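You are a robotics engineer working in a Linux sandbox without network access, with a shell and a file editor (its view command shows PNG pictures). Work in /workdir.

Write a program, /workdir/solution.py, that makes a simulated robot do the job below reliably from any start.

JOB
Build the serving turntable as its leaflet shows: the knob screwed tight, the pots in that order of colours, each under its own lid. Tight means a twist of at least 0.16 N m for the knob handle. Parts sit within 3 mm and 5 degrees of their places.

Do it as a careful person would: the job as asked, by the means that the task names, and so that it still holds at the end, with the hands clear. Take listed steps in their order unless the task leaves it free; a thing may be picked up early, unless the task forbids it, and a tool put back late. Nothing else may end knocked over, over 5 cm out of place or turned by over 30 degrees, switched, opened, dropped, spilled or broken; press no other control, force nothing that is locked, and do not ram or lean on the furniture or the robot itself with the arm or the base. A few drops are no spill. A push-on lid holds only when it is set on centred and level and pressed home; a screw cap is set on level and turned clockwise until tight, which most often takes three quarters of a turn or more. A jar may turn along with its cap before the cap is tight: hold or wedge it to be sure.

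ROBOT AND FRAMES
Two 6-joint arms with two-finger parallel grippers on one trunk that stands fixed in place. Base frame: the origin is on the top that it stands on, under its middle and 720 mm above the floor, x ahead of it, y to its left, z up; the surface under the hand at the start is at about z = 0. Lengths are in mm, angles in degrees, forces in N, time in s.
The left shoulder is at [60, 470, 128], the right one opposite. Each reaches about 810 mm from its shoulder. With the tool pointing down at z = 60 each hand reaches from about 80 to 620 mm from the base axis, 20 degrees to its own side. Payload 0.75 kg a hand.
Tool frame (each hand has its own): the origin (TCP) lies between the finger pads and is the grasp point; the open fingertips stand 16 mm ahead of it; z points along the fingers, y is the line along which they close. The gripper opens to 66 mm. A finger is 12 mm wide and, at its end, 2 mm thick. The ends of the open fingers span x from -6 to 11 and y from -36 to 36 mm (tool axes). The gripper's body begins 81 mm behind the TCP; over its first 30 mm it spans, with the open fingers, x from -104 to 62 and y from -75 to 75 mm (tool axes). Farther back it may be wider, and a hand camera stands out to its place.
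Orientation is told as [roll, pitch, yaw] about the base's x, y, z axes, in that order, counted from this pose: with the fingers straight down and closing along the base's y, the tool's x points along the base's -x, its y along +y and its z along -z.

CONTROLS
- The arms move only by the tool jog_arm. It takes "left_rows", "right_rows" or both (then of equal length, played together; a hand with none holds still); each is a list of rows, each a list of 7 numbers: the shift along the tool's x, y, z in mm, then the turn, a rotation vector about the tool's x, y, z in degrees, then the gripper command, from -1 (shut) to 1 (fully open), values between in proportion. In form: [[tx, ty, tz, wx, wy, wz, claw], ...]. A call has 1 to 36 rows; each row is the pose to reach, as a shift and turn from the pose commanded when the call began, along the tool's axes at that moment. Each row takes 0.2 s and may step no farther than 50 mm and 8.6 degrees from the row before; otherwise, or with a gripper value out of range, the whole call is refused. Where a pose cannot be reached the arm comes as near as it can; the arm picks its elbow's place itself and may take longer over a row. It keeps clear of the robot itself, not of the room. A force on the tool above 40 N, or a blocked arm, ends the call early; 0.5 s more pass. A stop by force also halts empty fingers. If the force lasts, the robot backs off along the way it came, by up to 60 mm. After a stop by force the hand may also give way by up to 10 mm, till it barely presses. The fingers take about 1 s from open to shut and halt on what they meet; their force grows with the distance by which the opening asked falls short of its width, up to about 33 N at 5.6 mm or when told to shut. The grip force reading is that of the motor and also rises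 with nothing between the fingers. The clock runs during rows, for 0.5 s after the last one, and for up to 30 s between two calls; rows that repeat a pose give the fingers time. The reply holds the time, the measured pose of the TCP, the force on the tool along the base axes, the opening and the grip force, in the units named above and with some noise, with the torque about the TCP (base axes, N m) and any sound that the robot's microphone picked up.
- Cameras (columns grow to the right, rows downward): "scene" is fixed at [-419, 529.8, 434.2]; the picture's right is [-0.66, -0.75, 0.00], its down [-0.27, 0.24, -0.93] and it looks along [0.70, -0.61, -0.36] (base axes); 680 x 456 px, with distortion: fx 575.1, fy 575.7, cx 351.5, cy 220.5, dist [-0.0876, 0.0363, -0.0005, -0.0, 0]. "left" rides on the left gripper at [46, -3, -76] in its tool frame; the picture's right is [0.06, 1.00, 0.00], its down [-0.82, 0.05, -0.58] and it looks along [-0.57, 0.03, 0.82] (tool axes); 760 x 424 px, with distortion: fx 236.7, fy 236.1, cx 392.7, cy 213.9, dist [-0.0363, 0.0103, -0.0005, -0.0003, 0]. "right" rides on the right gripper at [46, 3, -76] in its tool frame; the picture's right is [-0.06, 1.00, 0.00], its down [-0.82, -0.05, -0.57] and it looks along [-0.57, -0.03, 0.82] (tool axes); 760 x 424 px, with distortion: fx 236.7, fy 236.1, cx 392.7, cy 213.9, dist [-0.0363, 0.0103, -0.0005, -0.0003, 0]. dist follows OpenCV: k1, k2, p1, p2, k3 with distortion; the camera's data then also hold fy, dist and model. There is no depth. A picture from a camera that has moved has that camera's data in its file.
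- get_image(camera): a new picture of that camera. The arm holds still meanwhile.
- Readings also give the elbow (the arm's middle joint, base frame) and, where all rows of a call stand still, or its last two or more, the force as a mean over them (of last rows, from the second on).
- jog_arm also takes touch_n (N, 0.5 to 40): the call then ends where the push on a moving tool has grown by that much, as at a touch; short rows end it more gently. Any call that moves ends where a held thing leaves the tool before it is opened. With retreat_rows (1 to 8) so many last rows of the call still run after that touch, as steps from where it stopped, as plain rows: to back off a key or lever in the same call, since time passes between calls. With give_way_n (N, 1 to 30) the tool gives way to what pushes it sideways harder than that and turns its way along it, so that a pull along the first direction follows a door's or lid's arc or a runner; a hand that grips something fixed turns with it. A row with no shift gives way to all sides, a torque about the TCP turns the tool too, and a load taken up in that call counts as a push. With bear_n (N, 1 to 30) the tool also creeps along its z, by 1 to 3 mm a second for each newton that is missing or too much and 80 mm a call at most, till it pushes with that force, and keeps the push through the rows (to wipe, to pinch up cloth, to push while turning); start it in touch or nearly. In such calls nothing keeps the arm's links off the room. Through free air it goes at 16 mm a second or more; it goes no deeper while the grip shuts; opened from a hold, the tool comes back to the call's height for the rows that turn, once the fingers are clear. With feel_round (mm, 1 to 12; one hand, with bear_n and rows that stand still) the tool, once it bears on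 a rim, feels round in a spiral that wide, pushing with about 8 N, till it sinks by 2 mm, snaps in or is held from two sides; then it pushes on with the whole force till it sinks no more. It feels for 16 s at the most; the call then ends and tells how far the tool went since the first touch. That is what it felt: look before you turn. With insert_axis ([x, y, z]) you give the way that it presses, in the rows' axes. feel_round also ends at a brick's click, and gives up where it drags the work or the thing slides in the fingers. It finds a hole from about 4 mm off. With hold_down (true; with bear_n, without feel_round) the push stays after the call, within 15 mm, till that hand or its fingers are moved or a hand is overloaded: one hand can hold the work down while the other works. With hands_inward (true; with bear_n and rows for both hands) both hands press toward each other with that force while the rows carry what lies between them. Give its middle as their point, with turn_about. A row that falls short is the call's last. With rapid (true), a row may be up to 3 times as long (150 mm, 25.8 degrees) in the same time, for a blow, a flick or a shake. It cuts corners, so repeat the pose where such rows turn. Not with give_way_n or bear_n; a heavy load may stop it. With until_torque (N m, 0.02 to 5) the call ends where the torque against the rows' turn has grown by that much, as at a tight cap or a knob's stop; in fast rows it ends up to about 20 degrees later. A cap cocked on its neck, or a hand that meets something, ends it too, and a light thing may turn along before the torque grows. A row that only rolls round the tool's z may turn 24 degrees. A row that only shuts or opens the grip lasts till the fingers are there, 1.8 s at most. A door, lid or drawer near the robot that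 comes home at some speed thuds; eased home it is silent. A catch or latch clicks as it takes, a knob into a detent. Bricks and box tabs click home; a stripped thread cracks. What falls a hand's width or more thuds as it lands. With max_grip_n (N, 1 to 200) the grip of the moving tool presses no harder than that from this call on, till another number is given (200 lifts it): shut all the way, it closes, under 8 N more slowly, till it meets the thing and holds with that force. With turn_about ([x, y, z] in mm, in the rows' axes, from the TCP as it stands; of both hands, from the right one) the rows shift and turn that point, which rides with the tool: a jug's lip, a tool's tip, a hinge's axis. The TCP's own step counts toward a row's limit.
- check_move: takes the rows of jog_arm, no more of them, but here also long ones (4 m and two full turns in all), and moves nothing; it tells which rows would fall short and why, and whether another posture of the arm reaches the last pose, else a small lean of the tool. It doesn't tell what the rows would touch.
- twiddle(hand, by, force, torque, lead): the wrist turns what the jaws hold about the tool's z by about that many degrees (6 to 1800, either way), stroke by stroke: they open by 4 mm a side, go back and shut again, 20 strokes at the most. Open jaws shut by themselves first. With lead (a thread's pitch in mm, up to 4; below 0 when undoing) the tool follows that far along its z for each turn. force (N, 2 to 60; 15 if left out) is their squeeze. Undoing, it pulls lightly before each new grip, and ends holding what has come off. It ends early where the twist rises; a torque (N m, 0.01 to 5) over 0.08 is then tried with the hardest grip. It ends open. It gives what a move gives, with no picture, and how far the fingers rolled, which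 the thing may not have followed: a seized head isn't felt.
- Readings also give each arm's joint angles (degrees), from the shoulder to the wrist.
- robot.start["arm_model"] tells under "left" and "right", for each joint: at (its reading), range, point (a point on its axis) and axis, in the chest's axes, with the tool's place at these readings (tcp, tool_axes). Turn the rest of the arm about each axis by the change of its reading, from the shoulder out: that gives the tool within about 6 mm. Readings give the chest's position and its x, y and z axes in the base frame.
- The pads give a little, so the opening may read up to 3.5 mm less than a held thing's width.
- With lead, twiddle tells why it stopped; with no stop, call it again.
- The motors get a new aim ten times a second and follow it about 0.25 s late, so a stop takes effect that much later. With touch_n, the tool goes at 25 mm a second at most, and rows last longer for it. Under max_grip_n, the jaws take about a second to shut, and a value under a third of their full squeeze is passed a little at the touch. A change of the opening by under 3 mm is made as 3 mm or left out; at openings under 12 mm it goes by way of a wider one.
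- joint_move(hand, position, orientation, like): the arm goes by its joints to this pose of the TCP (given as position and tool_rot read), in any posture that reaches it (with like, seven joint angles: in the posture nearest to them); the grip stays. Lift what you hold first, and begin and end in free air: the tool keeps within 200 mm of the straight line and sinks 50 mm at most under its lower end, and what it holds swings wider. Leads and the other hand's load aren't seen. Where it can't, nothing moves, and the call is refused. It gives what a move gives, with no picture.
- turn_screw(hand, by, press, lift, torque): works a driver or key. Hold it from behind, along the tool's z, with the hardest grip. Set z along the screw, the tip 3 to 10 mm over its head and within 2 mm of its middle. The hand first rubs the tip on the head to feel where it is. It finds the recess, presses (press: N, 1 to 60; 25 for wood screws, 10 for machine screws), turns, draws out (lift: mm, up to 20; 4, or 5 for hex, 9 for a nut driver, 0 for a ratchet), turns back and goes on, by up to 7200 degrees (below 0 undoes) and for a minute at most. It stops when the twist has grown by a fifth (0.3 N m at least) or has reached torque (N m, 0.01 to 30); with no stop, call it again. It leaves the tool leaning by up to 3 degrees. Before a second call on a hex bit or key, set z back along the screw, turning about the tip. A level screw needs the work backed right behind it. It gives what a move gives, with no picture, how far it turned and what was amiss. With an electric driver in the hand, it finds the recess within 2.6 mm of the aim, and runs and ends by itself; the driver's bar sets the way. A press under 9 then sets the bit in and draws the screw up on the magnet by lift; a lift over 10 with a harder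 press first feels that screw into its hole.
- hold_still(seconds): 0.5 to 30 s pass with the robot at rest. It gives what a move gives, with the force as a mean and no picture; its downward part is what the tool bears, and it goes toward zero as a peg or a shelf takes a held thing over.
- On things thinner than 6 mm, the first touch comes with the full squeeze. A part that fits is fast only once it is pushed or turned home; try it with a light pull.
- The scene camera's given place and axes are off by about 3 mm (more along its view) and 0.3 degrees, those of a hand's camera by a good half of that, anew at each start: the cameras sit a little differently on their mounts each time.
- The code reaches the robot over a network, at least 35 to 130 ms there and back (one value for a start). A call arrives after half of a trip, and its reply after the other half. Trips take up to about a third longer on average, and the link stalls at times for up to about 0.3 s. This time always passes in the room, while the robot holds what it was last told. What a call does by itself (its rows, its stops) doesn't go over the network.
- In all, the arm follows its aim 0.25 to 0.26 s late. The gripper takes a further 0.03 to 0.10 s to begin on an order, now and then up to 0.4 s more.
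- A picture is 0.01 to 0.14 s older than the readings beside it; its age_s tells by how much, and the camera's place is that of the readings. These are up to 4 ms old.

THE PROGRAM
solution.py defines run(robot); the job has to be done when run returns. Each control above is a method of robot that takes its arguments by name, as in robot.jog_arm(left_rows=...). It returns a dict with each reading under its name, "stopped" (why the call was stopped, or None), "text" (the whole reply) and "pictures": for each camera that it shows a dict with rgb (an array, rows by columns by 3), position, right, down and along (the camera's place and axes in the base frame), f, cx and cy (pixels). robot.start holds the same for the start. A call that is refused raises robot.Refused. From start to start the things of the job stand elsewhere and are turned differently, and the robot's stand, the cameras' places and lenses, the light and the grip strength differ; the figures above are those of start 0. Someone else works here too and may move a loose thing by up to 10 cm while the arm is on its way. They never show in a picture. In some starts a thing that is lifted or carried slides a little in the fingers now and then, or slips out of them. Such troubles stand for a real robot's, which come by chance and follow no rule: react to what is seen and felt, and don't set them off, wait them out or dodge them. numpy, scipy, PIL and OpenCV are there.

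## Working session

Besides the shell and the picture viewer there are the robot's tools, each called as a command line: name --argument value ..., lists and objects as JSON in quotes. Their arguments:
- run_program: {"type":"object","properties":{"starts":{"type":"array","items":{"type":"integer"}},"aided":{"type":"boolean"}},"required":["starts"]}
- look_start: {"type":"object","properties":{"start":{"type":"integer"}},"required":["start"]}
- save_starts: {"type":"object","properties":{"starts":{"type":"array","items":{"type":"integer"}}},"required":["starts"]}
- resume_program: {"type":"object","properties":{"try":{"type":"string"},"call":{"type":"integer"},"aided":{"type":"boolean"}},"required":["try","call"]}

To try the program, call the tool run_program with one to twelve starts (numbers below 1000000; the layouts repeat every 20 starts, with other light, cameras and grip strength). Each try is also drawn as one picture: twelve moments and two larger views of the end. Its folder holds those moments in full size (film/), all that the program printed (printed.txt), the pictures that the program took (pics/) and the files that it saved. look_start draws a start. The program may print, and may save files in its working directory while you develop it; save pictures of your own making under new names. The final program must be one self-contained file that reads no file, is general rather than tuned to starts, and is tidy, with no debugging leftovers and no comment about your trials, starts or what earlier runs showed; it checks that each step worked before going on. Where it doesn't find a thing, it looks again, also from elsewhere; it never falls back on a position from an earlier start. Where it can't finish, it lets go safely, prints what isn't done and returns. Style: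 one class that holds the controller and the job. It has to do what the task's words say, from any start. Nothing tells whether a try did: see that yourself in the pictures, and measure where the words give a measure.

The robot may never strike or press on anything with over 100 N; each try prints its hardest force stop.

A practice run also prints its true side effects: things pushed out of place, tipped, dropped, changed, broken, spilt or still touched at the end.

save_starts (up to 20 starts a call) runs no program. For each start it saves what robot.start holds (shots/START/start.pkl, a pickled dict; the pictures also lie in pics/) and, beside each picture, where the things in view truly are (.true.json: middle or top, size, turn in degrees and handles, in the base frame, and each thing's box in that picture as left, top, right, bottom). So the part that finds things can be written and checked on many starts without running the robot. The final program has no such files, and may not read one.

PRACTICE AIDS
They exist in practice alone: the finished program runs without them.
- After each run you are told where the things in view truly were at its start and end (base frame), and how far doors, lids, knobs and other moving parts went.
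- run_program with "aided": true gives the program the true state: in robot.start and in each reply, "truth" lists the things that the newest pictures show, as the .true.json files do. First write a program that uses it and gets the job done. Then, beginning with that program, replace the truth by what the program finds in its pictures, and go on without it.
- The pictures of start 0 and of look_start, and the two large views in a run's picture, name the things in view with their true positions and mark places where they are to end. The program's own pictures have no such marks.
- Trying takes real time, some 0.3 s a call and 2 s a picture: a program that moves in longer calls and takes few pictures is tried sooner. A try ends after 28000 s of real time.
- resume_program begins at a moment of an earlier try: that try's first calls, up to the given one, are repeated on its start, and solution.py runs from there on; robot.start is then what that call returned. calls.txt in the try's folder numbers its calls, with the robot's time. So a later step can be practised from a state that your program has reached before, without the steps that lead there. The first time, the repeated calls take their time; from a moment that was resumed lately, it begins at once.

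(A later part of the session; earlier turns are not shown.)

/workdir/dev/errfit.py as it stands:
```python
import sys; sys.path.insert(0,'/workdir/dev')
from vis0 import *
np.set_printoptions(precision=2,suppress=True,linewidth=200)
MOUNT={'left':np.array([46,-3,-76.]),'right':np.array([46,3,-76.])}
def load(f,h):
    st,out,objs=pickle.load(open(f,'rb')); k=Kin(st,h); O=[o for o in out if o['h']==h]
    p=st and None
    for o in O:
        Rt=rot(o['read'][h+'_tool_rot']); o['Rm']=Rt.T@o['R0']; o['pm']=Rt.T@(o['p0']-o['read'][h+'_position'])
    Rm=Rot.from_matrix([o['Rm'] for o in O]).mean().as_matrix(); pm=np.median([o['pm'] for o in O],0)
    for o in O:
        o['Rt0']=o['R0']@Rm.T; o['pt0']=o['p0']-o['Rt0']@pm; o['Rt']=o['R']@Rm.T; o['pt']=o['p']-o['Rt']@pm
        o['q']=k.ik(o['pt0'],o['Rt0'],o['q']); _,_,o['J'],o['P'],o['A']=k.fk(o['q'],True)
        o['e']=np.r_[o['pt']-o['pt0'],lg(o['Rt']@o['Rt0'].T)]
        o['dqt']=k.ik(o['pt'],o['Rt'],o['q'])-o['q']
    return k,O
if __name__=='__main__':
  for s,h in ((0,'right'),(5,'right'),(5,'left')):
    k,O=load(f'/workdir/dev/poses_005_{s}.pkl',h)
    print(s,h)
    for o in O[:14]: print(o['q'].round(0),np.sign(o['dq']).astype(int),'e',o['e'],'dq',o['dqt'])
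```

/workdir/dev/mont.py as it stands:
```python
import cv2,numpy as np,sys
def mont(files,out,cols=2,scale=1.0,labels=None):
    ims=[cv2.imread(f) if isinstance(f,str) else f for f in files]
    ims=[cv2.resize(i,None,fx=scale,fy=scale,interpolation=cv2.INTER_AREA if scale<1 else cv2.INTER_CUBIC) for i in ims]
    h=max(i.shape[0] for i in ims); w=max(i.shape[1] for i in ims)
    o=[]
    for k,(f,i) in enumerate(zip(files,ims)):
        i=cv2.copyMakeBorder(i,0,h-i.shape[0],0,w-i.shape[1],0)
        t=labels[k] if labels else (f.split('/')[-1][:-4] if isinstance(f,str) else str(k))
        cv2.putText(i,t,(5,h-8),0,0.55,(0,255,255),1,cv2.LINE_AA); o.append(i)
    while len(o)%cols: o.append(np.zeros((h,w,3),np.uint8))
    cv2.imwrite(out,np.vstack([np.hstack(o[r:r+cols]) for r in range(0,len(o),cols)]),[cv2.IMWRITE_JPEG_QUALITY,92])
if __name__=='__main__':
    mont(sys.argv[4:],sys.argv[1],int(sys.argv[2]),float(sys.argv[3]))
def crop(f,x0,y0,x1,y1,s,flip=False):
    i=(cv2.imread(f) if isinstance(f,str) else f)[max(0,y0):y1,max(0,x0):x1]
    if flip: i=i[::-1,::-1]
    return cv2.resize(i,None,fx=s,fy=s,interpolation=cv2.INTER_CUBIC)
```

View /workdir/start0/pics/000_scene.png

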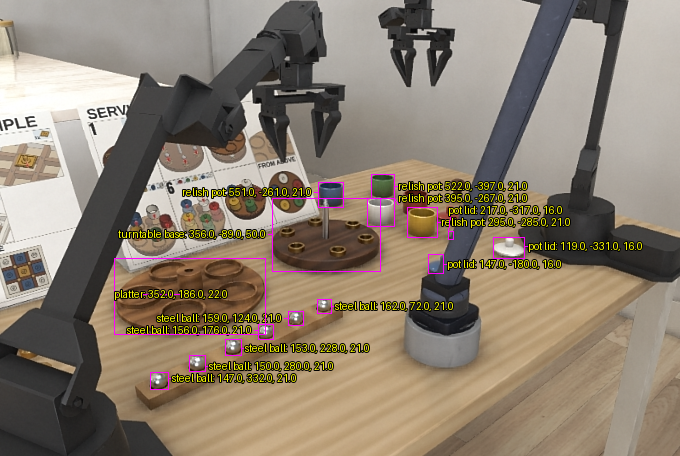

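```bash
cd /workdir && ls runs/004_start0 runs/004_start0/pics runs/005_start5/pics | head -100; cat dev/errfit2.py dev/posefit.py dev/fing.py; python3 -c "
import pickle
s=pickle.load(open('shots/0/start.pkl','rb'))
print(s.keys()); print(s['arm_model']); print(s['text'][:1500])"
```

```text
runs/004_start0:
calls.txt
film
film.png
log.pkl
pics
printed.txt
solution.py

runs/004_start0/pics:
000_left.json
000_left.png
000_right.json
000_right.png
000_scene.json
000_scene.png
002_left.json
002_left.png
004_left.json
004_left.png
006_left.json
006_left.png
009_left.json
009_left.png
012_left.json
012_left.png
014_left.json
014_left.png
017_left.json
017_left.png
019_left.json
019_left.png
021_left.json
021_left.png
024_left.json
024_left.png
026_right.json
026_right.png
028_right.json
028_right.png
031_right.json
031_right.png
033_right.json
033_right.png
036_right.json
036_right.png
040_right.json
040_right.png
042_right.json
042_right.png
044_right.json
044_right.png
046_scene.json
046_scene.png

runs/005_start5/pics:
000_left.json
000_left.png
000_right.json
000_right.png
000_scene.json
000_scene.png
003_left.json
003_left.png
006_left.json
006_left.png
008_left.json
008_left.png
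011_left.json
011_left.png
013_left.json
013_left.png
015_left.json
015_left.png
018_left.json
018_left.png
020_left.json
020_left.png
023_left.json
023_left.png
025_left.json
025_left.png
028_left.json
028_left.png
030_left.json
030_left.png
032_left.json
032_left.png
035_left.json
035_left.png
038_left.json
038_left.png
040_left.json
040_left.png
042_left.json
042_left.png
045_left.json
045_left.png
047_left.json
047_left.png
from errfit import *
def cols(o,sets):
    C=[];N=[];S=[]
    def add(n,c,s): C.append(c);N.append(n);S.append(s)
    Jm=o['J']; R=o['Rt0']; z=np.zeros(3)
    if 'joint' in sets:
        for i in range(6): add(f'j{i+1}',Jm[:,i],2)
    if 'rot' in sets:
        for i in (3,4,5): add(f'r{i+1}',np.r_[z,Jm[3:,i]],3)
    if 'mount' in sets:
        for i in range(3): add('m'+'xyz'[i],np.r_[R[:,i],z],2)
        for i in range(2): add('mr'+'xyz'[i],np.r_[z,R[:,i]],.3)
    if 'world' in sets:
        for i in range(3): add('w'+'xyz'[i],np.r_[np.eye(3)[i],z],3)
        for i in range(2): add('wr'+'xyz'[i],np.r_[np.cross(np.eye(3)[i],o['pt0']-o['P'][1])*np.pi/180,np.eye(3)[i]],.3)
    if 'sag' in sets:
        for i in (1,2): add(f's{i+1}',Jm[:,i]*np.linalg.norm((o['P'][4]-o['P'][i])[:2])/400,1)
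    if 'lash' in sets:
        for i in (0,1,2,4,5): add(f'b{i+1}',Jm[:,i]*np.sign(o['dq'][i]),.5)
    if 'len' in sets:
        for i,(a,b) in enumerate(((1,2),(2,4))): d=o['P'][b]-o['P'][a]; add(f'l{i}',np.r_[d/np.linalg.norm(d),z],2)
    return np.array(C).T,N,np.array(S)
W=np.array([1/.5]*3+[1/.1]*3)
if __name__=='__main__':
 for s,h in ((0,'right'),(5,'right'),(5,'left'),(0,'left')):
  k,O=load(f'/workdir/dev/poses_005_{s}.pkl',h)
  print(s,h,len(O))
  for sets in (['joint'],['joint','mount'],['joint','rot','mount'],['joint','rot','mount','sag'],['joint','rot','mount','sag','lash'],['joint','rot','mount','sag','lash','world','len']):
    A=np.vstack([cols(o,sets)[0]*W[:,None] for o in O]); _,N,S=cols(O[0],sets); b=np.concatenate([o['e']*W for o in O]); w=np.ones(len(b))
    for _ in range(8):
        x=np.linalg.lstsq(np.vstack([A*w[:,None],np.diag(1/S)]),np.r_[b*w,np.zeros(len(S))],rcond=None)[0]; r=b-A@x; w=1/np.sqrt(1+(r/2)**2)
    r=r.reshape(-1,6)/W
    print('  ',len(sets),np.median(np.abs(r),0)*1.48,' '.join(f'{n}={v:.2f}' for n,v in zip(N,x)) if len(sets) in(2,3,5) else '')
from geo import *
import sys
s=int(sys.argv[2]); run=sys.argv[1]
log=pickle.load(open(f'/workdir/runs/{run}_start{s}/log.pkl','rb')); st=log[0]['start']
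objs=objs_of(st['truth'])
for o in objs: o['x0'],o['y0']=o['x'],o['y']
out=[]; V=[]
for h in('left','right'):
    k=Kin(st,h); prev=None; lastq=k.at
    for d in log:
        if d['tag']=='pic' and d['cam']==h:
            v=View(d['pic']); finger_mask(v); coarse(v,objs,9); n,r=refine(v,objs)
            q=np.array(d['read'][h+'_joint angles'])[J]
            if n>250 and r<.35:
                V.append(v); out.append(dict(h=h,q=q,dq=q-lastq,n=n,r=r,read=d['read']))
            lastq=q
print(joint(V,objs,[],2))
for v,o in zip(V,out): o.update(R=v.R,p=v.p,R0=v.R0,p0=v.p0)
pickle.dump((st,out,objs),open(f'/workdir/dev/poses_{run}_{s}.pkl','wb'))
print(s,len(out),sum(o['h']=='left' for o in out))
from vis0 import *
from mont import *
np.set_printoptions(precision=2,suppress=True,linewidth=200)
V=[]
for s in range(20):
    st=pickle.load(open(f'../shots/{s}/start.pkl','rb'))
    for h in('left','right'):
        v=View(st['pictures'][h]); R=rot(st[h+'_tool_rot']); v.R=R.T@v.R; v.p=R.T@(v.p-st[h+'_position']); v.g=st[h+'_grip_width']/2; v.h=h; V.append(v)
for h in('left','right'):
    P=np.array([v.p for v in V if v.h==h]); Rr=Rot.from_matrix([v.R for v in V if v.h==h]); m=Rr.mean()
    print(h,P.mean(0),P.std(0),(Rr*m.inv()).as_rotvec(degrees=True).std(0)); print(np.array2string(m.as_matrix().T,precision=4))
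    for v in V:
        if v.h==h: v.p=P.mean(0); v.R=m.as_matrix()
g=np.array([6,2,17.,6,6,-4.5,-11.])
def segs(g): return np.array([[[6,g[1],16],[g[3]+3,g[2],-14]],[[g[0],0,16],[g[5],0,16]],[[g[5],0,16],[g[6],0,-14]]],float)
T=np.linspace(.15,.85,10)[:,None]
def pts(g,v,dt=0):
    S=segs(g); X=np.vstack([a+(T+dt)*(b-a) for a,b in S])+[0,v.g,0]
    return np.vstack([X,X*[1,-1,1]])
M=np.zeros((40,3))
for w in (10,8,5,3,2,2):
    O=[]
    for v,m in zip(V,M):
        u=v.project(pts(g,v),v.R,v.p+m); t=v.project(pts(g,v,.01),v.R,v.p+m)-u; t/=np.linalg.norm(t,axis=1)[:,None]; n=np.c_[t[:,1],-t[:,0]]
        sg=np.repeat([-1,1,1,1,-1,-1],10)[:,None]*-1; n=n*sg
        s=np.arange(-w-1,w+1.01,.5); P=v.sample(v.img,u[:,None]+s[None,:,None]*n[:,None]).mean(2); P=np.exp(P); D=P[:,2:]-P[:,:-2]; s=s[1:-1]
        j=D[:,1:-1].argmax(1)+1; r=np.arange(len(j)); a,b,c=D[r,j-1],D[r,j],D[r,j+1]; d=s[j]+np.clip(.25*(a-c)/np.minimum(a-2*b+c,-1e-6),-.5,.5)
        O.append((u+d[:,None]*n,n,b>6))
    fr=[1,2,5,6]
    def f(x):
        gg=g.copy(); gg[fr]+=x[:4]; m=M+x[4:].reshape(-1,3)
        return np.concatenate([(((v.project(pts(gg,v),v.R,v.p+mm)-u)*n).sum(1))[k] for v,mm,(u,n,k) in zip(V,m,O)]+[m.ravel()*.1,m.mean(0)*30])
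    r=least_squares(f,np.zeros(124),loss='soft_l1',f_scale=.5,max_nfev=8); g[fr]+=r.x[:4]; M+=r.x[4:].reshape(-1,3)
    print(w,g,np.median(np.abs(r.fun)),np.mean([o[2].mean() for o in O]))
print(M[:2],M[10:12],M.std(0),np.abs(M).max(0),M[0::2].mean(0),M[1::2].mean(0))
H=np.array([[6,0,16],[6,2,16],[-5,0,16],[-22,0,-62],[13,25,-30],[19,2,-50],[20,38,-48],[0,50,-64],[0,0,-68]],float)
log=pickle.load(open('../runs/004_start0/log.pkl','rb')); pics=[d['pic'] for d in log if d['tag']=='pic']
out=[]
for i,gw in ((8,33),(3,0)):
    v=View(pics[i]); im=(255*(v.rgb[...,::-1]/255.)**.6).astype(np.uint8).copy()
    for sg in(1,-1):
        u=v.project((H+[0,gw,0])*[1,sg,1],V[0].R,V[0].p+M[0]); cv2.polylines(im,[cv2.convexHull(u.round().astype(np.int32))],True,(0,0,255))
        for k,p in enumerate(u): cv2.putText(im,str(k),tuple(p.astype(int).tolist()),0,.5,(255,255,0))
    out.append(im)
mont(out,'../view/a.jpg',2)
dict_keys(['stopped', 'text', 'clock', 'left_position', 'left_tool_rot', 'left_contact_force', 'left_ft_torque', 'left_grip_width', 'left_finger_force', 'left_joint angles', 'left_elbow', 'right_position', 'right_tool_rot', 'right_contact_force', 'right_ft_torque', 'right_grip_width', 'right_finger_force', 'right_joint angles', 'right_elbow', 'chest position', 'chest axes', 'pictures', 'arm_model'])
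{'left': {'at': [63.85, 41.71, 0.0, 28.17, 0.05, 111.02, 63.75], 'range': [[-175.0, 175.0], [-104.0, 70.0], [0.0, 0.0], [2.0, 178.0], [-175.0, 175.0], [-105.0, 126.0], [-175.0, 175.0]], 'point': [[60.0, 470.0, -48.0], [60.0, 470.0, 0.0], [60.0, 470.0, 0.0], [167.6, 250.9, 184.4], [250.3, 82.3, 253.2], [291.7, -2.0, 287.6], [290.9, -0.5, 182.8]], 'axis': [[0.0, 0.0, -1.0], [0.8977, 0.4407, 0.0], [0.0, 0.0, 0.0], [0.8977, 0.4407, 0.0], [-0.4138, 0.8429, -0.344], [0.8978, 0.4404, -0.0009], [0.0077, -0.0137, 0.9999]], 'slides': [False, False, False, False, False, False, False], 'tcp': [290.2, 0.8, 87.8], 'tool_axes': [[-1.0, 0.0012, 0.0069], [0.0013, 0.9999, 0.0137], [-0.0069, 0.0137, -0.9999]]}, 'right': {'at': [21.99, -3.2, 0.0, 81.54, -0.16, 102.34, 21.88], 'range': [[-175.0, 175.0], [-104.0, 70.0], [0.0, 0.0], [2.0, 178.0], [-175.0, 175.0], [-105.0, 126.0], [-175.0, 175.0]], 'point': [[60.0, -470.0, -48.0], [60.0, -470.0, 0.0], [60.0, -470.0, 0.0], [99.6, -454.0, 302.9], [281.2, -380.7, 343.3], [372.0, -344.0, 363.6], [371.0, -344.7, 258.8]], 'axis': [[0.0, 0.0, 1.0], [-0.3745, 0.9272, 0.0], [0.0, 0.0, 0.0], [-0.3745, 0.9272, 0.0], [0.9081, 0.3667, 0.2022], [-0.3739, 0.9275, -0.0028], [-0.0099, -0.007, -0.9999]], 'slides': [False, False, False, False, False, False, False], 'tcp': [370.1, -345.4, 163.8], 'tool_axes': [[-1.0, -0.0006, 0.0091], [-0.0006, 1.0, -0.007], [-0.0091, -0.007, -0.9999]]}}
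clock: 0.0
left_position: [290.2, 1.0, 215.7]
left_tool_rot: [0.8, 0.4, -0.1]
left_contact_force: [1.1, -2.1, 0.4]
left_ft_torque: [0.09, 0.04, 0.02]
left_grip_width: 66.1
left_finger_force: 0.0
left_joint angles: [63.9, 41.7, 0.0, 28.2, 0.1, 111.0, 63.8]
left_elbow: [168.2, 251.1, 312.0]
right_position: [370.2, -345.2, 291.8]
right_tool_rot: [-0.4, 0.5, 0.0]
right_contact_force: [-0.5, -0.5, -0.5]
right_ft_torque: [-0.01, 0.01, 0.01]
right_grip_width: 66.1
right_finger_force: 0.0
right_joint angles: [22.0, -3.2, 0.0, 81.5, -0.2, 102.3, 21.9]
right_elbow: [99.9, -453.8, 431.1]
chest position: [0.1, 0.1, 128.1]
chest axes: [[1.0, 0.0, 0.0], [0.0, 1.0, 0.0], [0.0, 0.0, 1.0]]
```

```bash
cd /workdir && python3 dev/mont.py view/a.jpg 2 1.0 runs/004_start0/pics/{002_left,006_left,014_left,021_left,026_right,031_right,036_right,042_right}.png
```

```text
(no output)
```

View /workdir/view/a.jpg

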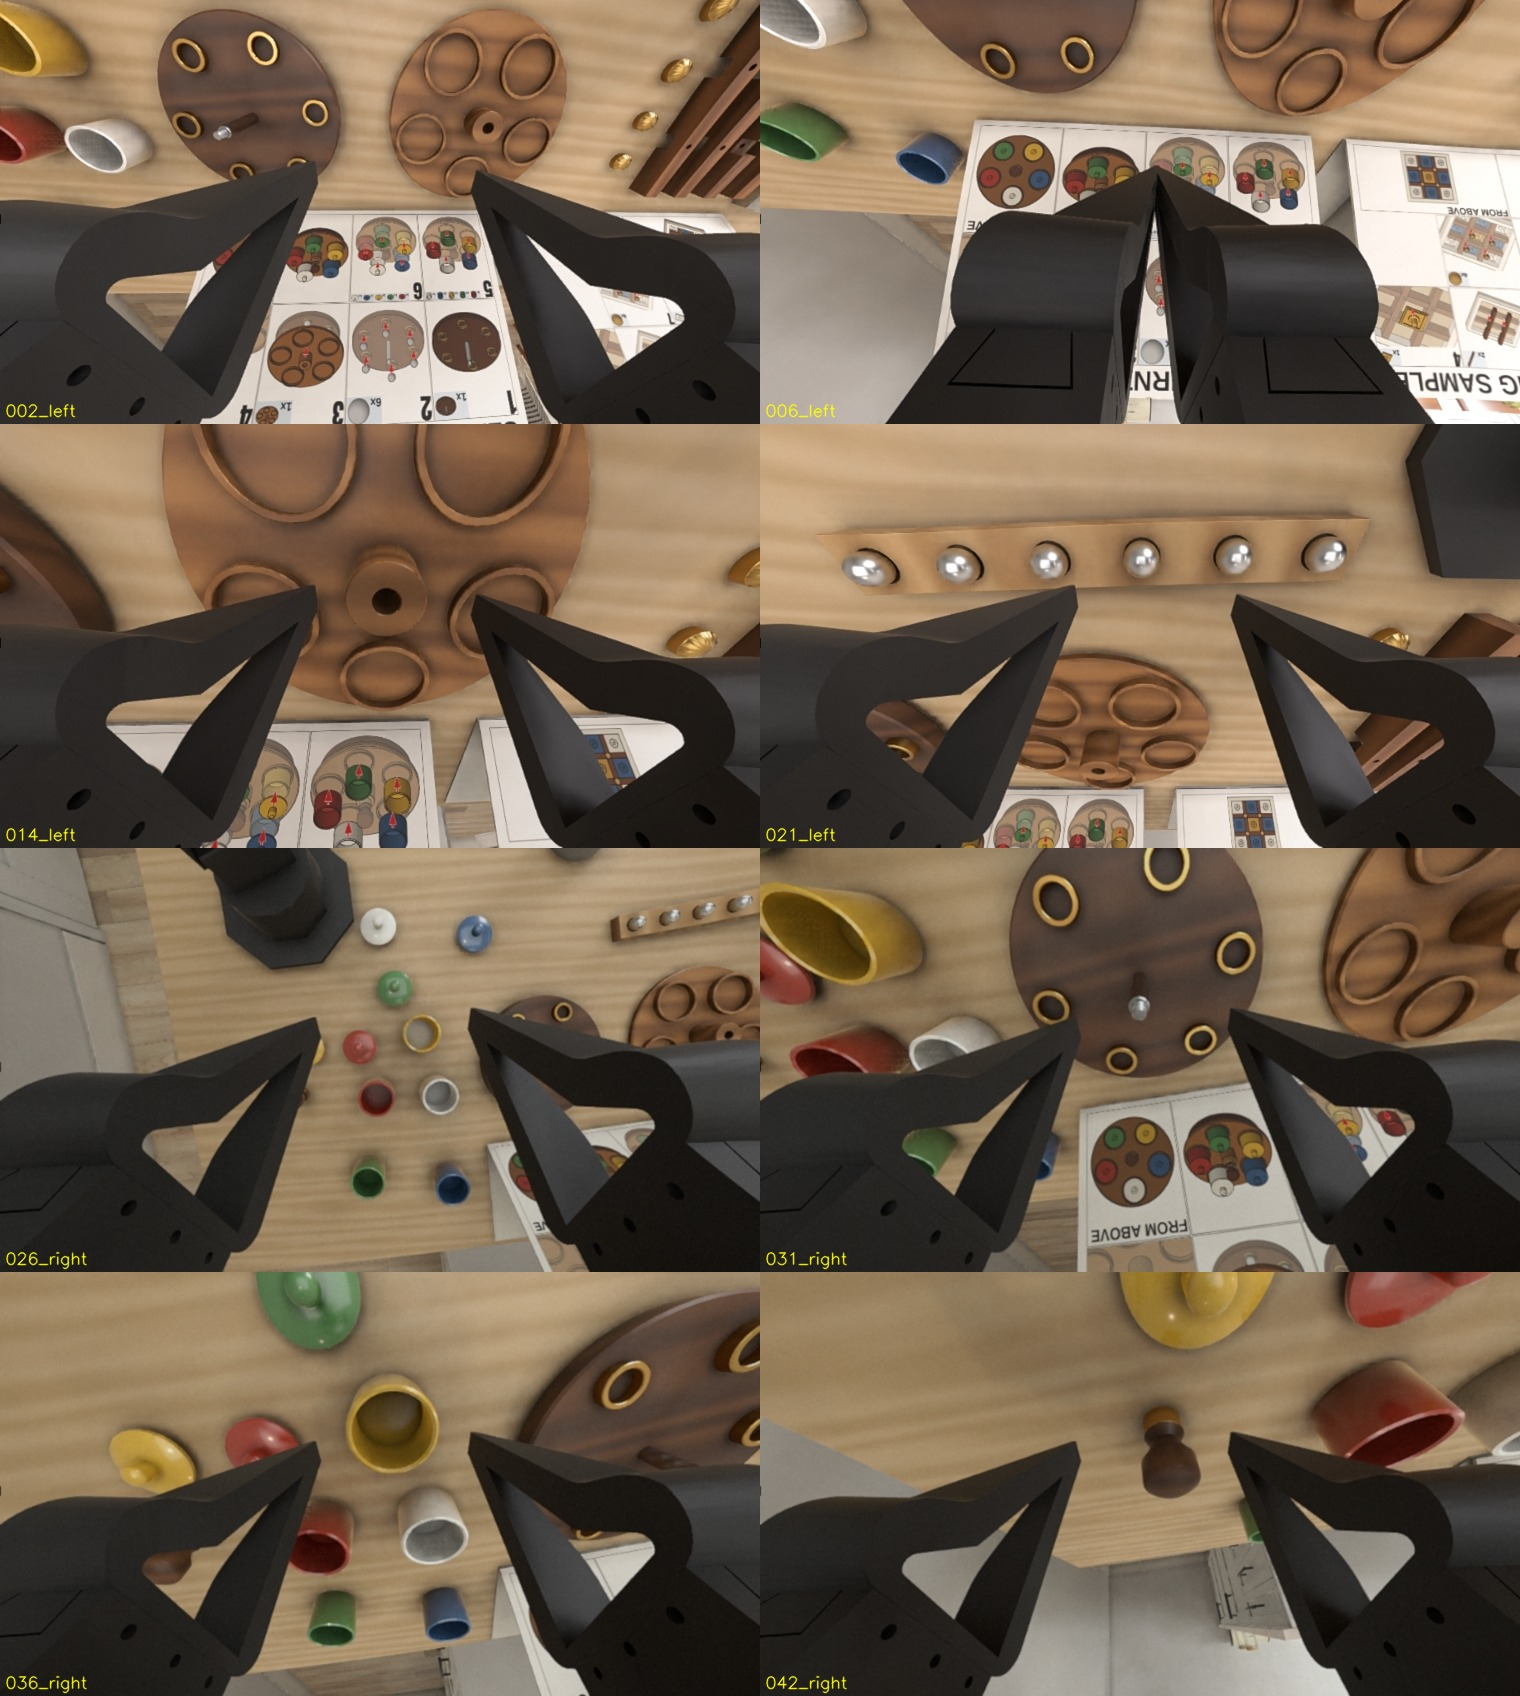

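View /workdir/view/m_right_0.jpg

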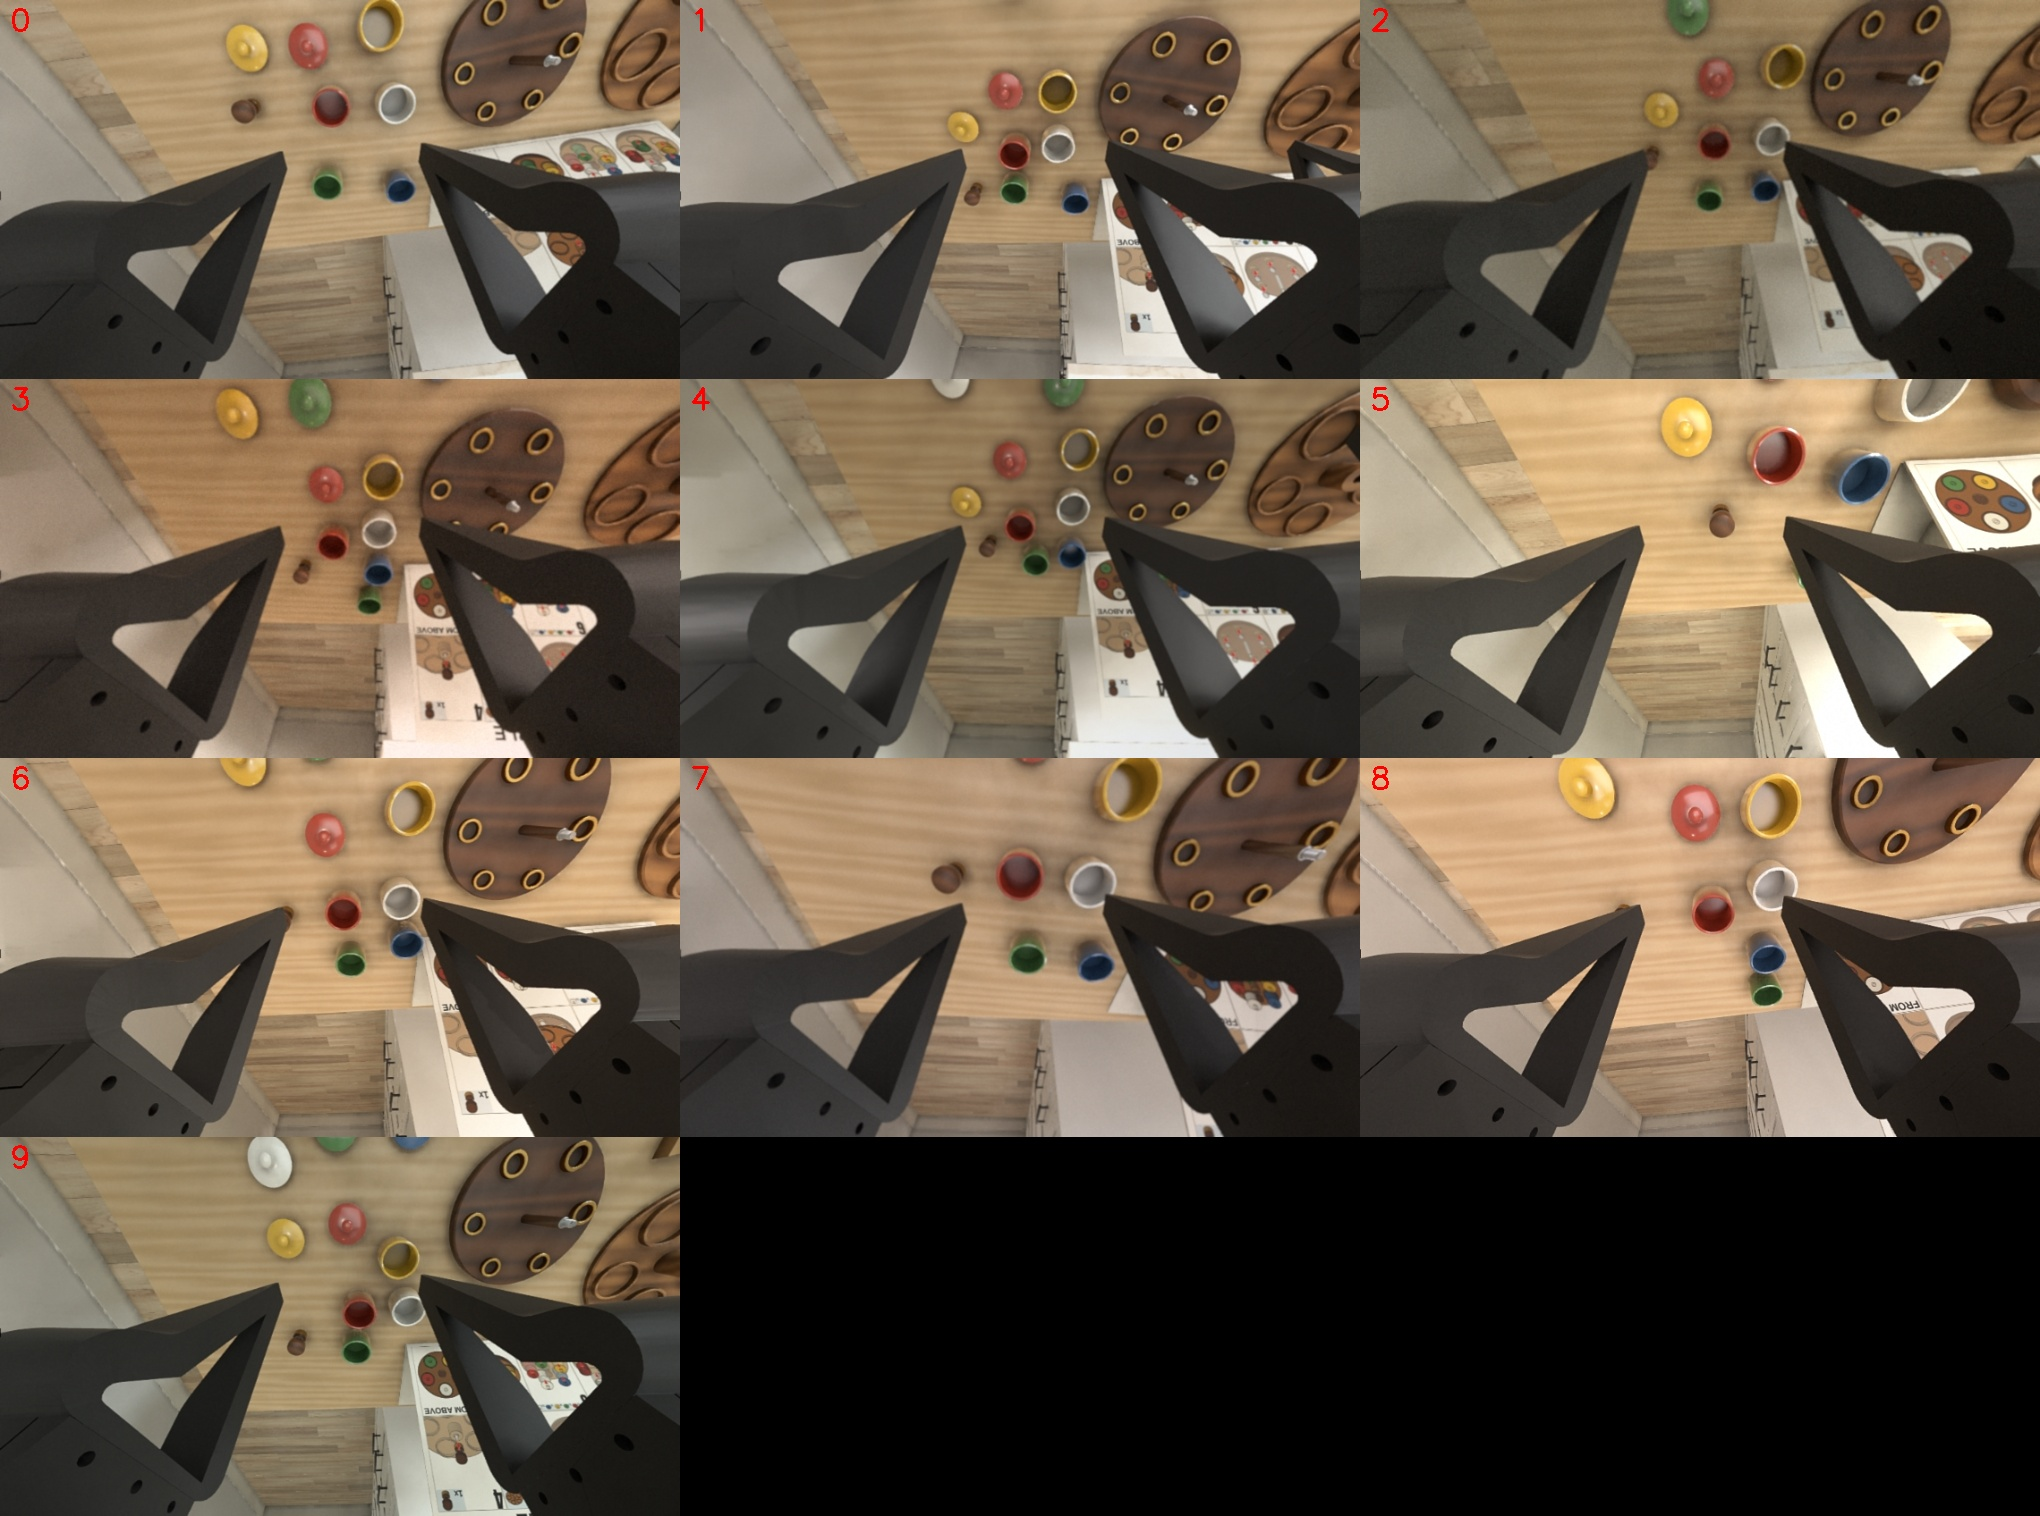

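View /workdir/view/m_right_10.jpg

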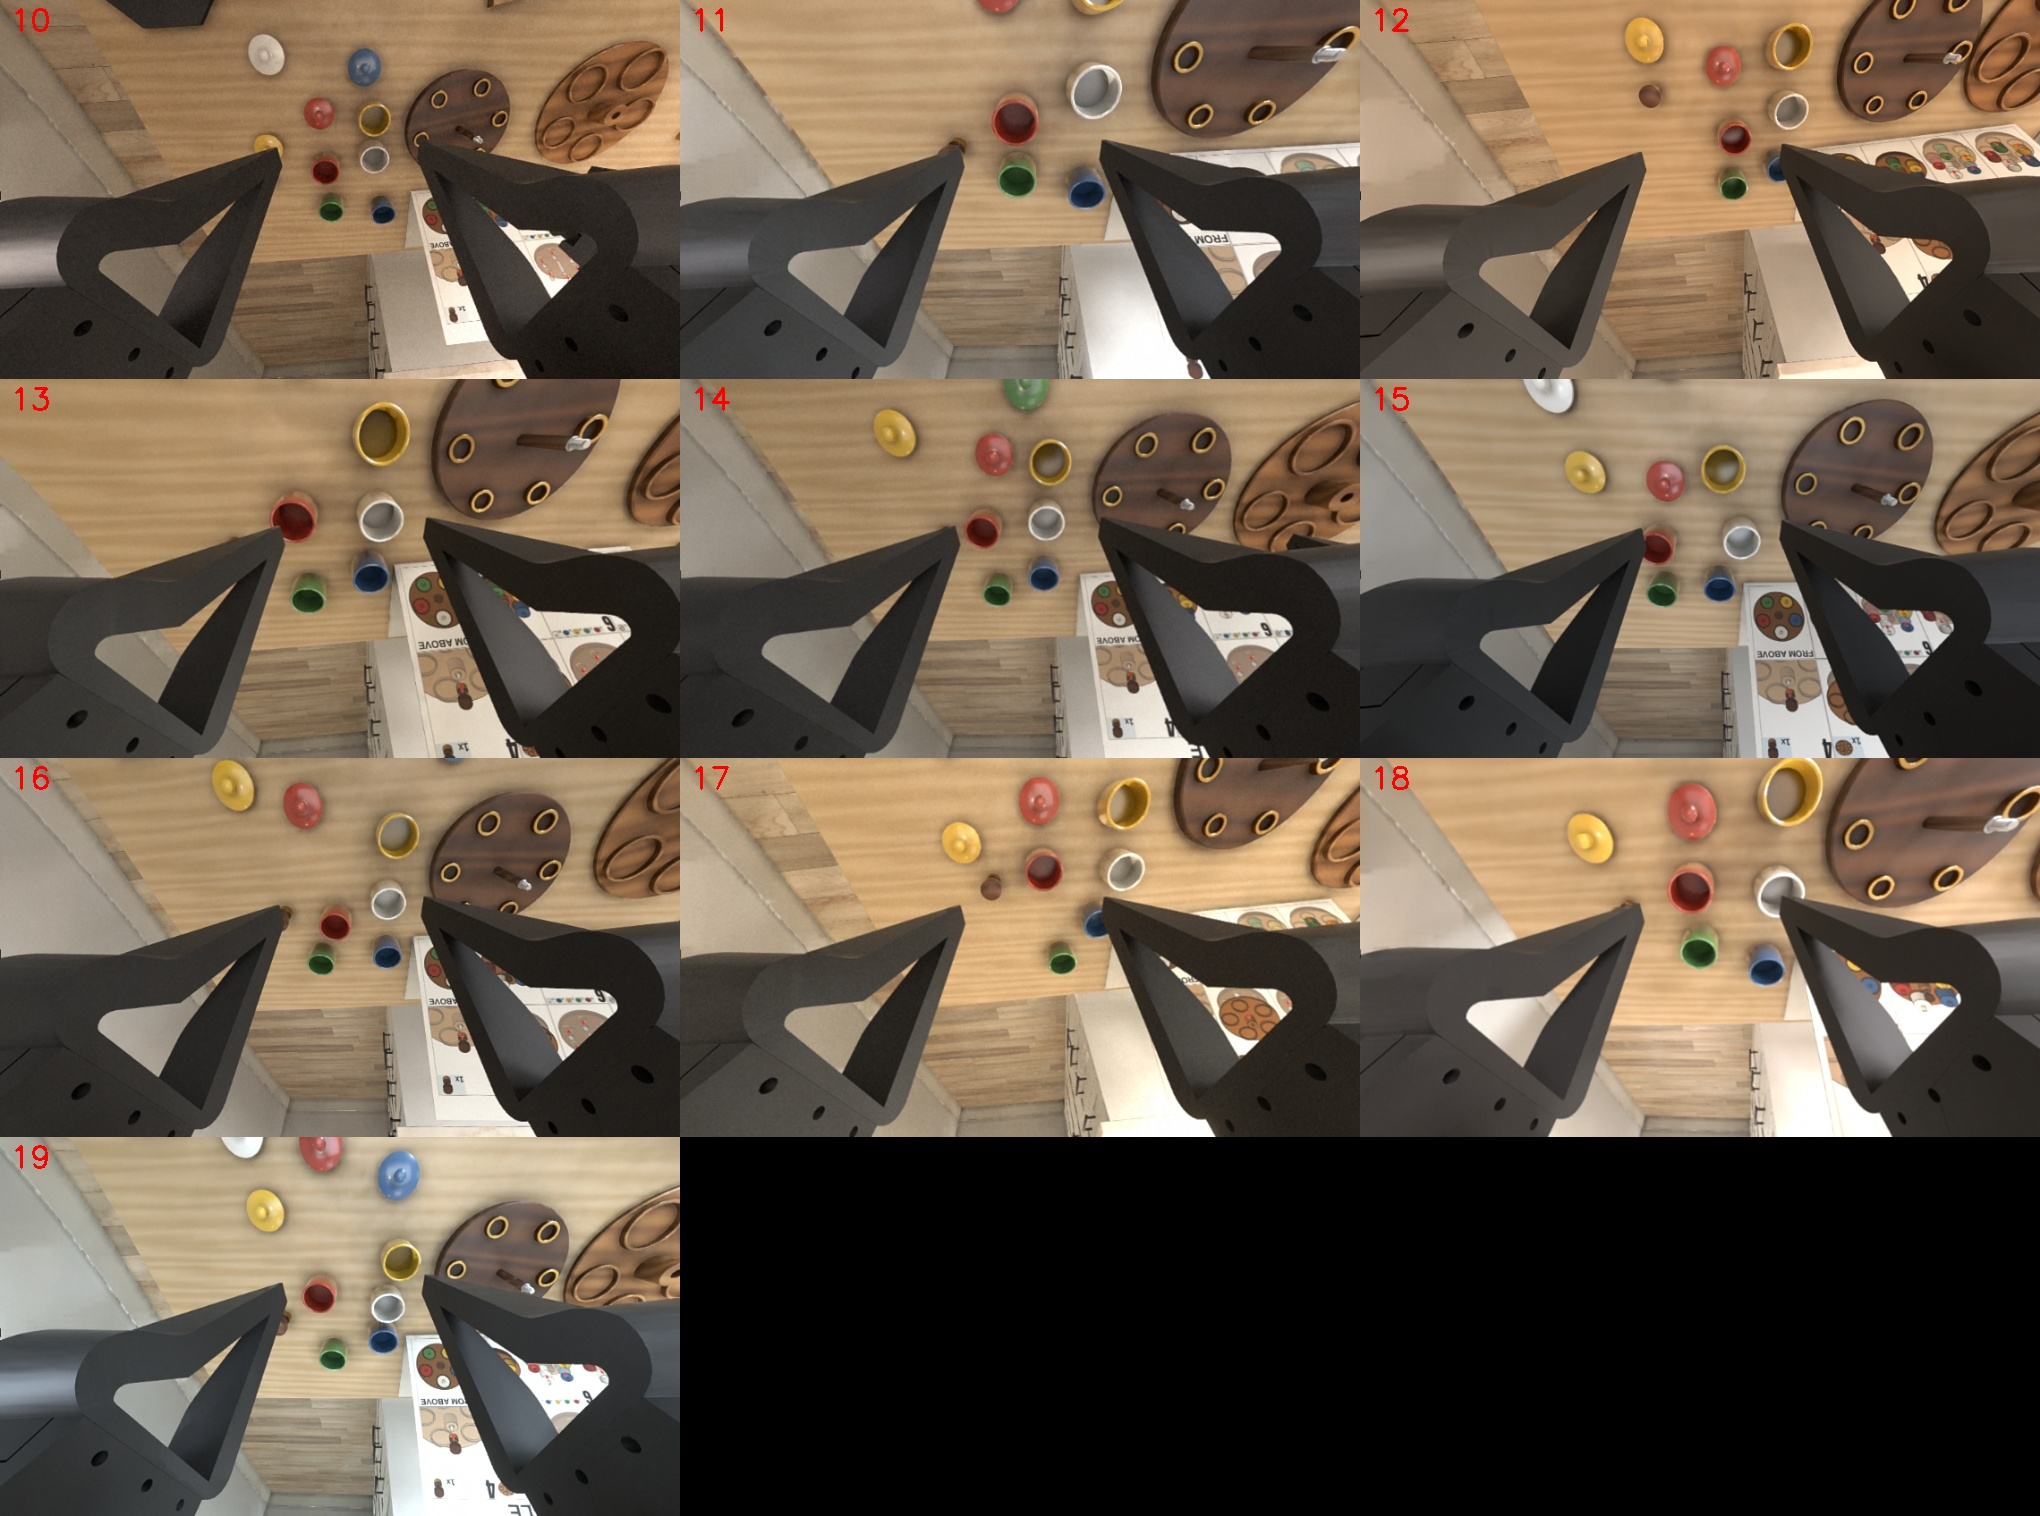

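```bash
cd /workdir/dev && cat errfit.py && python3 errfit2.py
```

```text
import sys; sys.path.insert(0,'/workdir/dev')
from vis0 import *
np.set_printoptions(precision=2,suppress=True,linewidth=200)
MOUNT={'left':np.array([46,-3,-76.]),'right':np.array([46,3,-76.])}
def load(f,h):
    st,out,objs=pickle.load(open(f,'rb')); k=Kin(st,h); O=[o for o in out if o['h']==h]
    p=st and None
    for o in O:
        Rt=rot(o['read'][h+'_tool_rot']); o['Rm']=Rt.T@o['R0']; o['pm']=Rt.T@(o['p0']-o['read'][h+'_position'])
    Rm=Rot.from_matrix([o['Rm'] for o in O]).mean().as_matrix(); pm=np.median([o['pm'] for o in O],0)
    for o in O:
        o['Rt0']=o['R0']@Rm.T; o['pt0']=o['p0']-o['Rt0']@pm; o['Rt']=o['R']@Rm.T; o['pt']=o['p']-o['Rt']@pm
        o['q']=k.ik(o['pt0'],o['Rt0'],o['q']); _,_,o['J'],o['P'],o['A']=k.fk(o['q'],True)
        o['e']=np.r_[o['pt']-o['pt0'],lg(o['Rt']@o['Rt0'].T)]
        o['dqt']=k.ik(o['pt'],o['Rt'],o['q'])-o['q']
    return k,O
if __name__=='__main__':
  for s,h in ((0,'right'),(5,'right'),(5,'left')):
    k,O=load(f'/workdir/dev/poses_005_{s}.pkl',h)
    print(s,h)
    for o in O[:14]: print(o['q'].round(0),np.sign(o['dq']).astype(int),'e',o['e'],'dq',o['dqt'])
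0 right 22
   1 [0.79 1.83 0.74 0.06 0.06 0.04] 
   2 [0.6  0.56 0.3  0.04 0.06 0.04] j1=-1.51 j2=-0.28 j3=0.14 j4=3.63 j5=0.32 j6=2.92 mx=2.95 my=-1.24 mz=-2.22 mrx=-0.11 mry=-0.04
   3 [0.41 0.24 0.29 0.03 0.05 0.04] j1=-0.97 j2=-0.28 j3=0.11 j4=2.36 j5=0.55 j6=1.07 r4=1.31 r5=-0.19 r6=2.39 mx=2.60 my=-0.50 mz=-2.01 mrx=-0.08 mry=-0.06
   4 [0.41 0.24 0.3  0.03 0.05 0.04] 
   5 [0.4  0.26 0.3  0.03 0.05 0.04] j1=-0.97 j2=-0.30 j3=0.17 j4=2.35 j5=0.54 j6=1.07 r4=1.32 r5=-0.21 r6=2.39 mx=2.58 my=-0.43 mz=-2.15 mrx=-0.09 mry=-0.06 s2=0.03 s3=-0.04 b1=0.01 b2=-0.01 b3=-0.01 b5=0.01 b6=0.01
   7 [0.17 0.16 0.15 0.03 0.06 0.02] 
5 right 15
   1 [1.14 2.87 1.05 0.12 0.08 0.02] 
   2 [0.65 0.44 0.43 0.03 0.06 0.06] j1=0.67 j2=-0.54 j3=0.13 j4=-0.08 j5=-1.70 j6=2.62 mx=-1.21 my=-1.73 mz=4.51 mrx=-0.10 mry=-0.22
   3 [0.24 0.43 0.13 0.05 0.05 0.06] j1=0.30 j2=-0.19 j3=0.33 j4=0.84 j5=-1.44 j6=0.69 r4=-0.94 r5=-0.86 r6=1.55 mx=-0.84 my=-1.22 mz=0.62 mrx=-0.06 mry=-0.22
   4 [0.25 0.41 0.13 0.04 0.06 0.06] 
   5 [0.32 0.35 0.12 0.05 0.06 0.06] j1=0.32 j2=-0.11 j3=0.48 j4=0.80 j5=-1.45 j6=0.70 r4=-0.89 r5=-0.90 r6=1.57 mx=-0.85 my=-1.24 mz=0.39 mrx=-0.06 mry=-0.23 s2=-0.04 s3=-0.20 b1=0.02 b2=-0.00 b3=0.01 b5=0.01 b6=-0.01
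   7 [0.31 0.21 0.25 0.04 0.07 0.02] 
5 left 11
   1 [1.33 0.68 0.93 0.13 0.08 0.05] 
   2 [0.58 1.18 0.82 0.04 0.06 0.02] j1=-0.05 j2=0.08 j3=-0.04 j4=0.89 j5=-0.58 j6=-2.43 mx=0.39 my=-0.48 mz=-2.29 mrx=0.11 mry=-0.29
   3 [0.44 1.02 0.33 0.05 0.1  0.02] j1=-0.20 j2=0.27 j3=-0.17 j4=1.57 j5=-0.17 j6=-0.80 r4=-0.73 r5=-0.57 r6=-1.79 mx=-0.96 my=-0.96 mz=-2.74 mrx=0.03 mry=-0.22
   4 [0.37 1.03 0.31 0.05 0.08 0.02] 
   5 [0.35 0.96 0.32 0.04 0.1  0.03] j1=-0.19 j2=0.47 j3=-1.52 j4=1.62 j5=-0.05 j6=-0.79 r4=-0.78 r5=-0.72 r6=-1.78 mx=-1.20 my=-0.99 mz=-2.97 mrx=0.03 mry=-0.23 s2=-0.10 s3=1.70 b1=0.01 b2=0.03 b3=0.04 b5=-0.01 b6=-0.01
   7 [0.38 0.39 0.28 0.06 0.12 0.03] 
0 left 10
   1 [0.78 2.61 1.02 0.2  0.07 0.08] 
   2 [0.59 2.33 0.59 0.12 0.06 0.03] j1=-0.01 j2=0.58 j3=-1.40 j4=-1.05 j5=3.14 j6=-0.58 mx=-2.15 my=1.60 mz=2.34 mrx=0.20 mry=0.25
   3 [0.37 1.78 0.53 0.14 0.07 0.03] j1=0.56 j2=0.17 j3=-0.57 j4=-2.46 j5=1.93 j6=-0.01 r4=1.43 r5=0.81 r6=-0.01 mx=-1.60 my=0.91 mz=1.65 mrx=0.19 mry=0.23
   4 [0.39 1.84 0.57 0.14 0.05 0.03] 
   5 [0.38 1.5  0.5  0.14 0.05 0.04] j1=0.62 j2=0.19 j3=-0.04 j4=-2.65 j5=1.77 j6=0.01 r4=1.62 r5=0.92 r6=0.03 mx=-1.42 my=0.80 mz=1.45 mrx=0.19 mry=0.23 s2=-0.04 s3=-0.59 b1=-0.03 b2=0.03 b3=0.01 b5=-0.00 b6=-0.01
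   7 [0.52 0.39 0.2  0.05 0.02 0.04] 
```

```bash
cd /workdir && python3 - <<'E'
import sys; sys.path.insert(0,'dev')
from mont import *
import glob
fs=['shots/%d/pics/000_scene.png'%s for s in (3,4,8,12,14,18)]
mont(fs,'view/a.jpg',3,1.0,labels=[f.split('/')[1] for f in fs])
E
```

```text
(no output)
```

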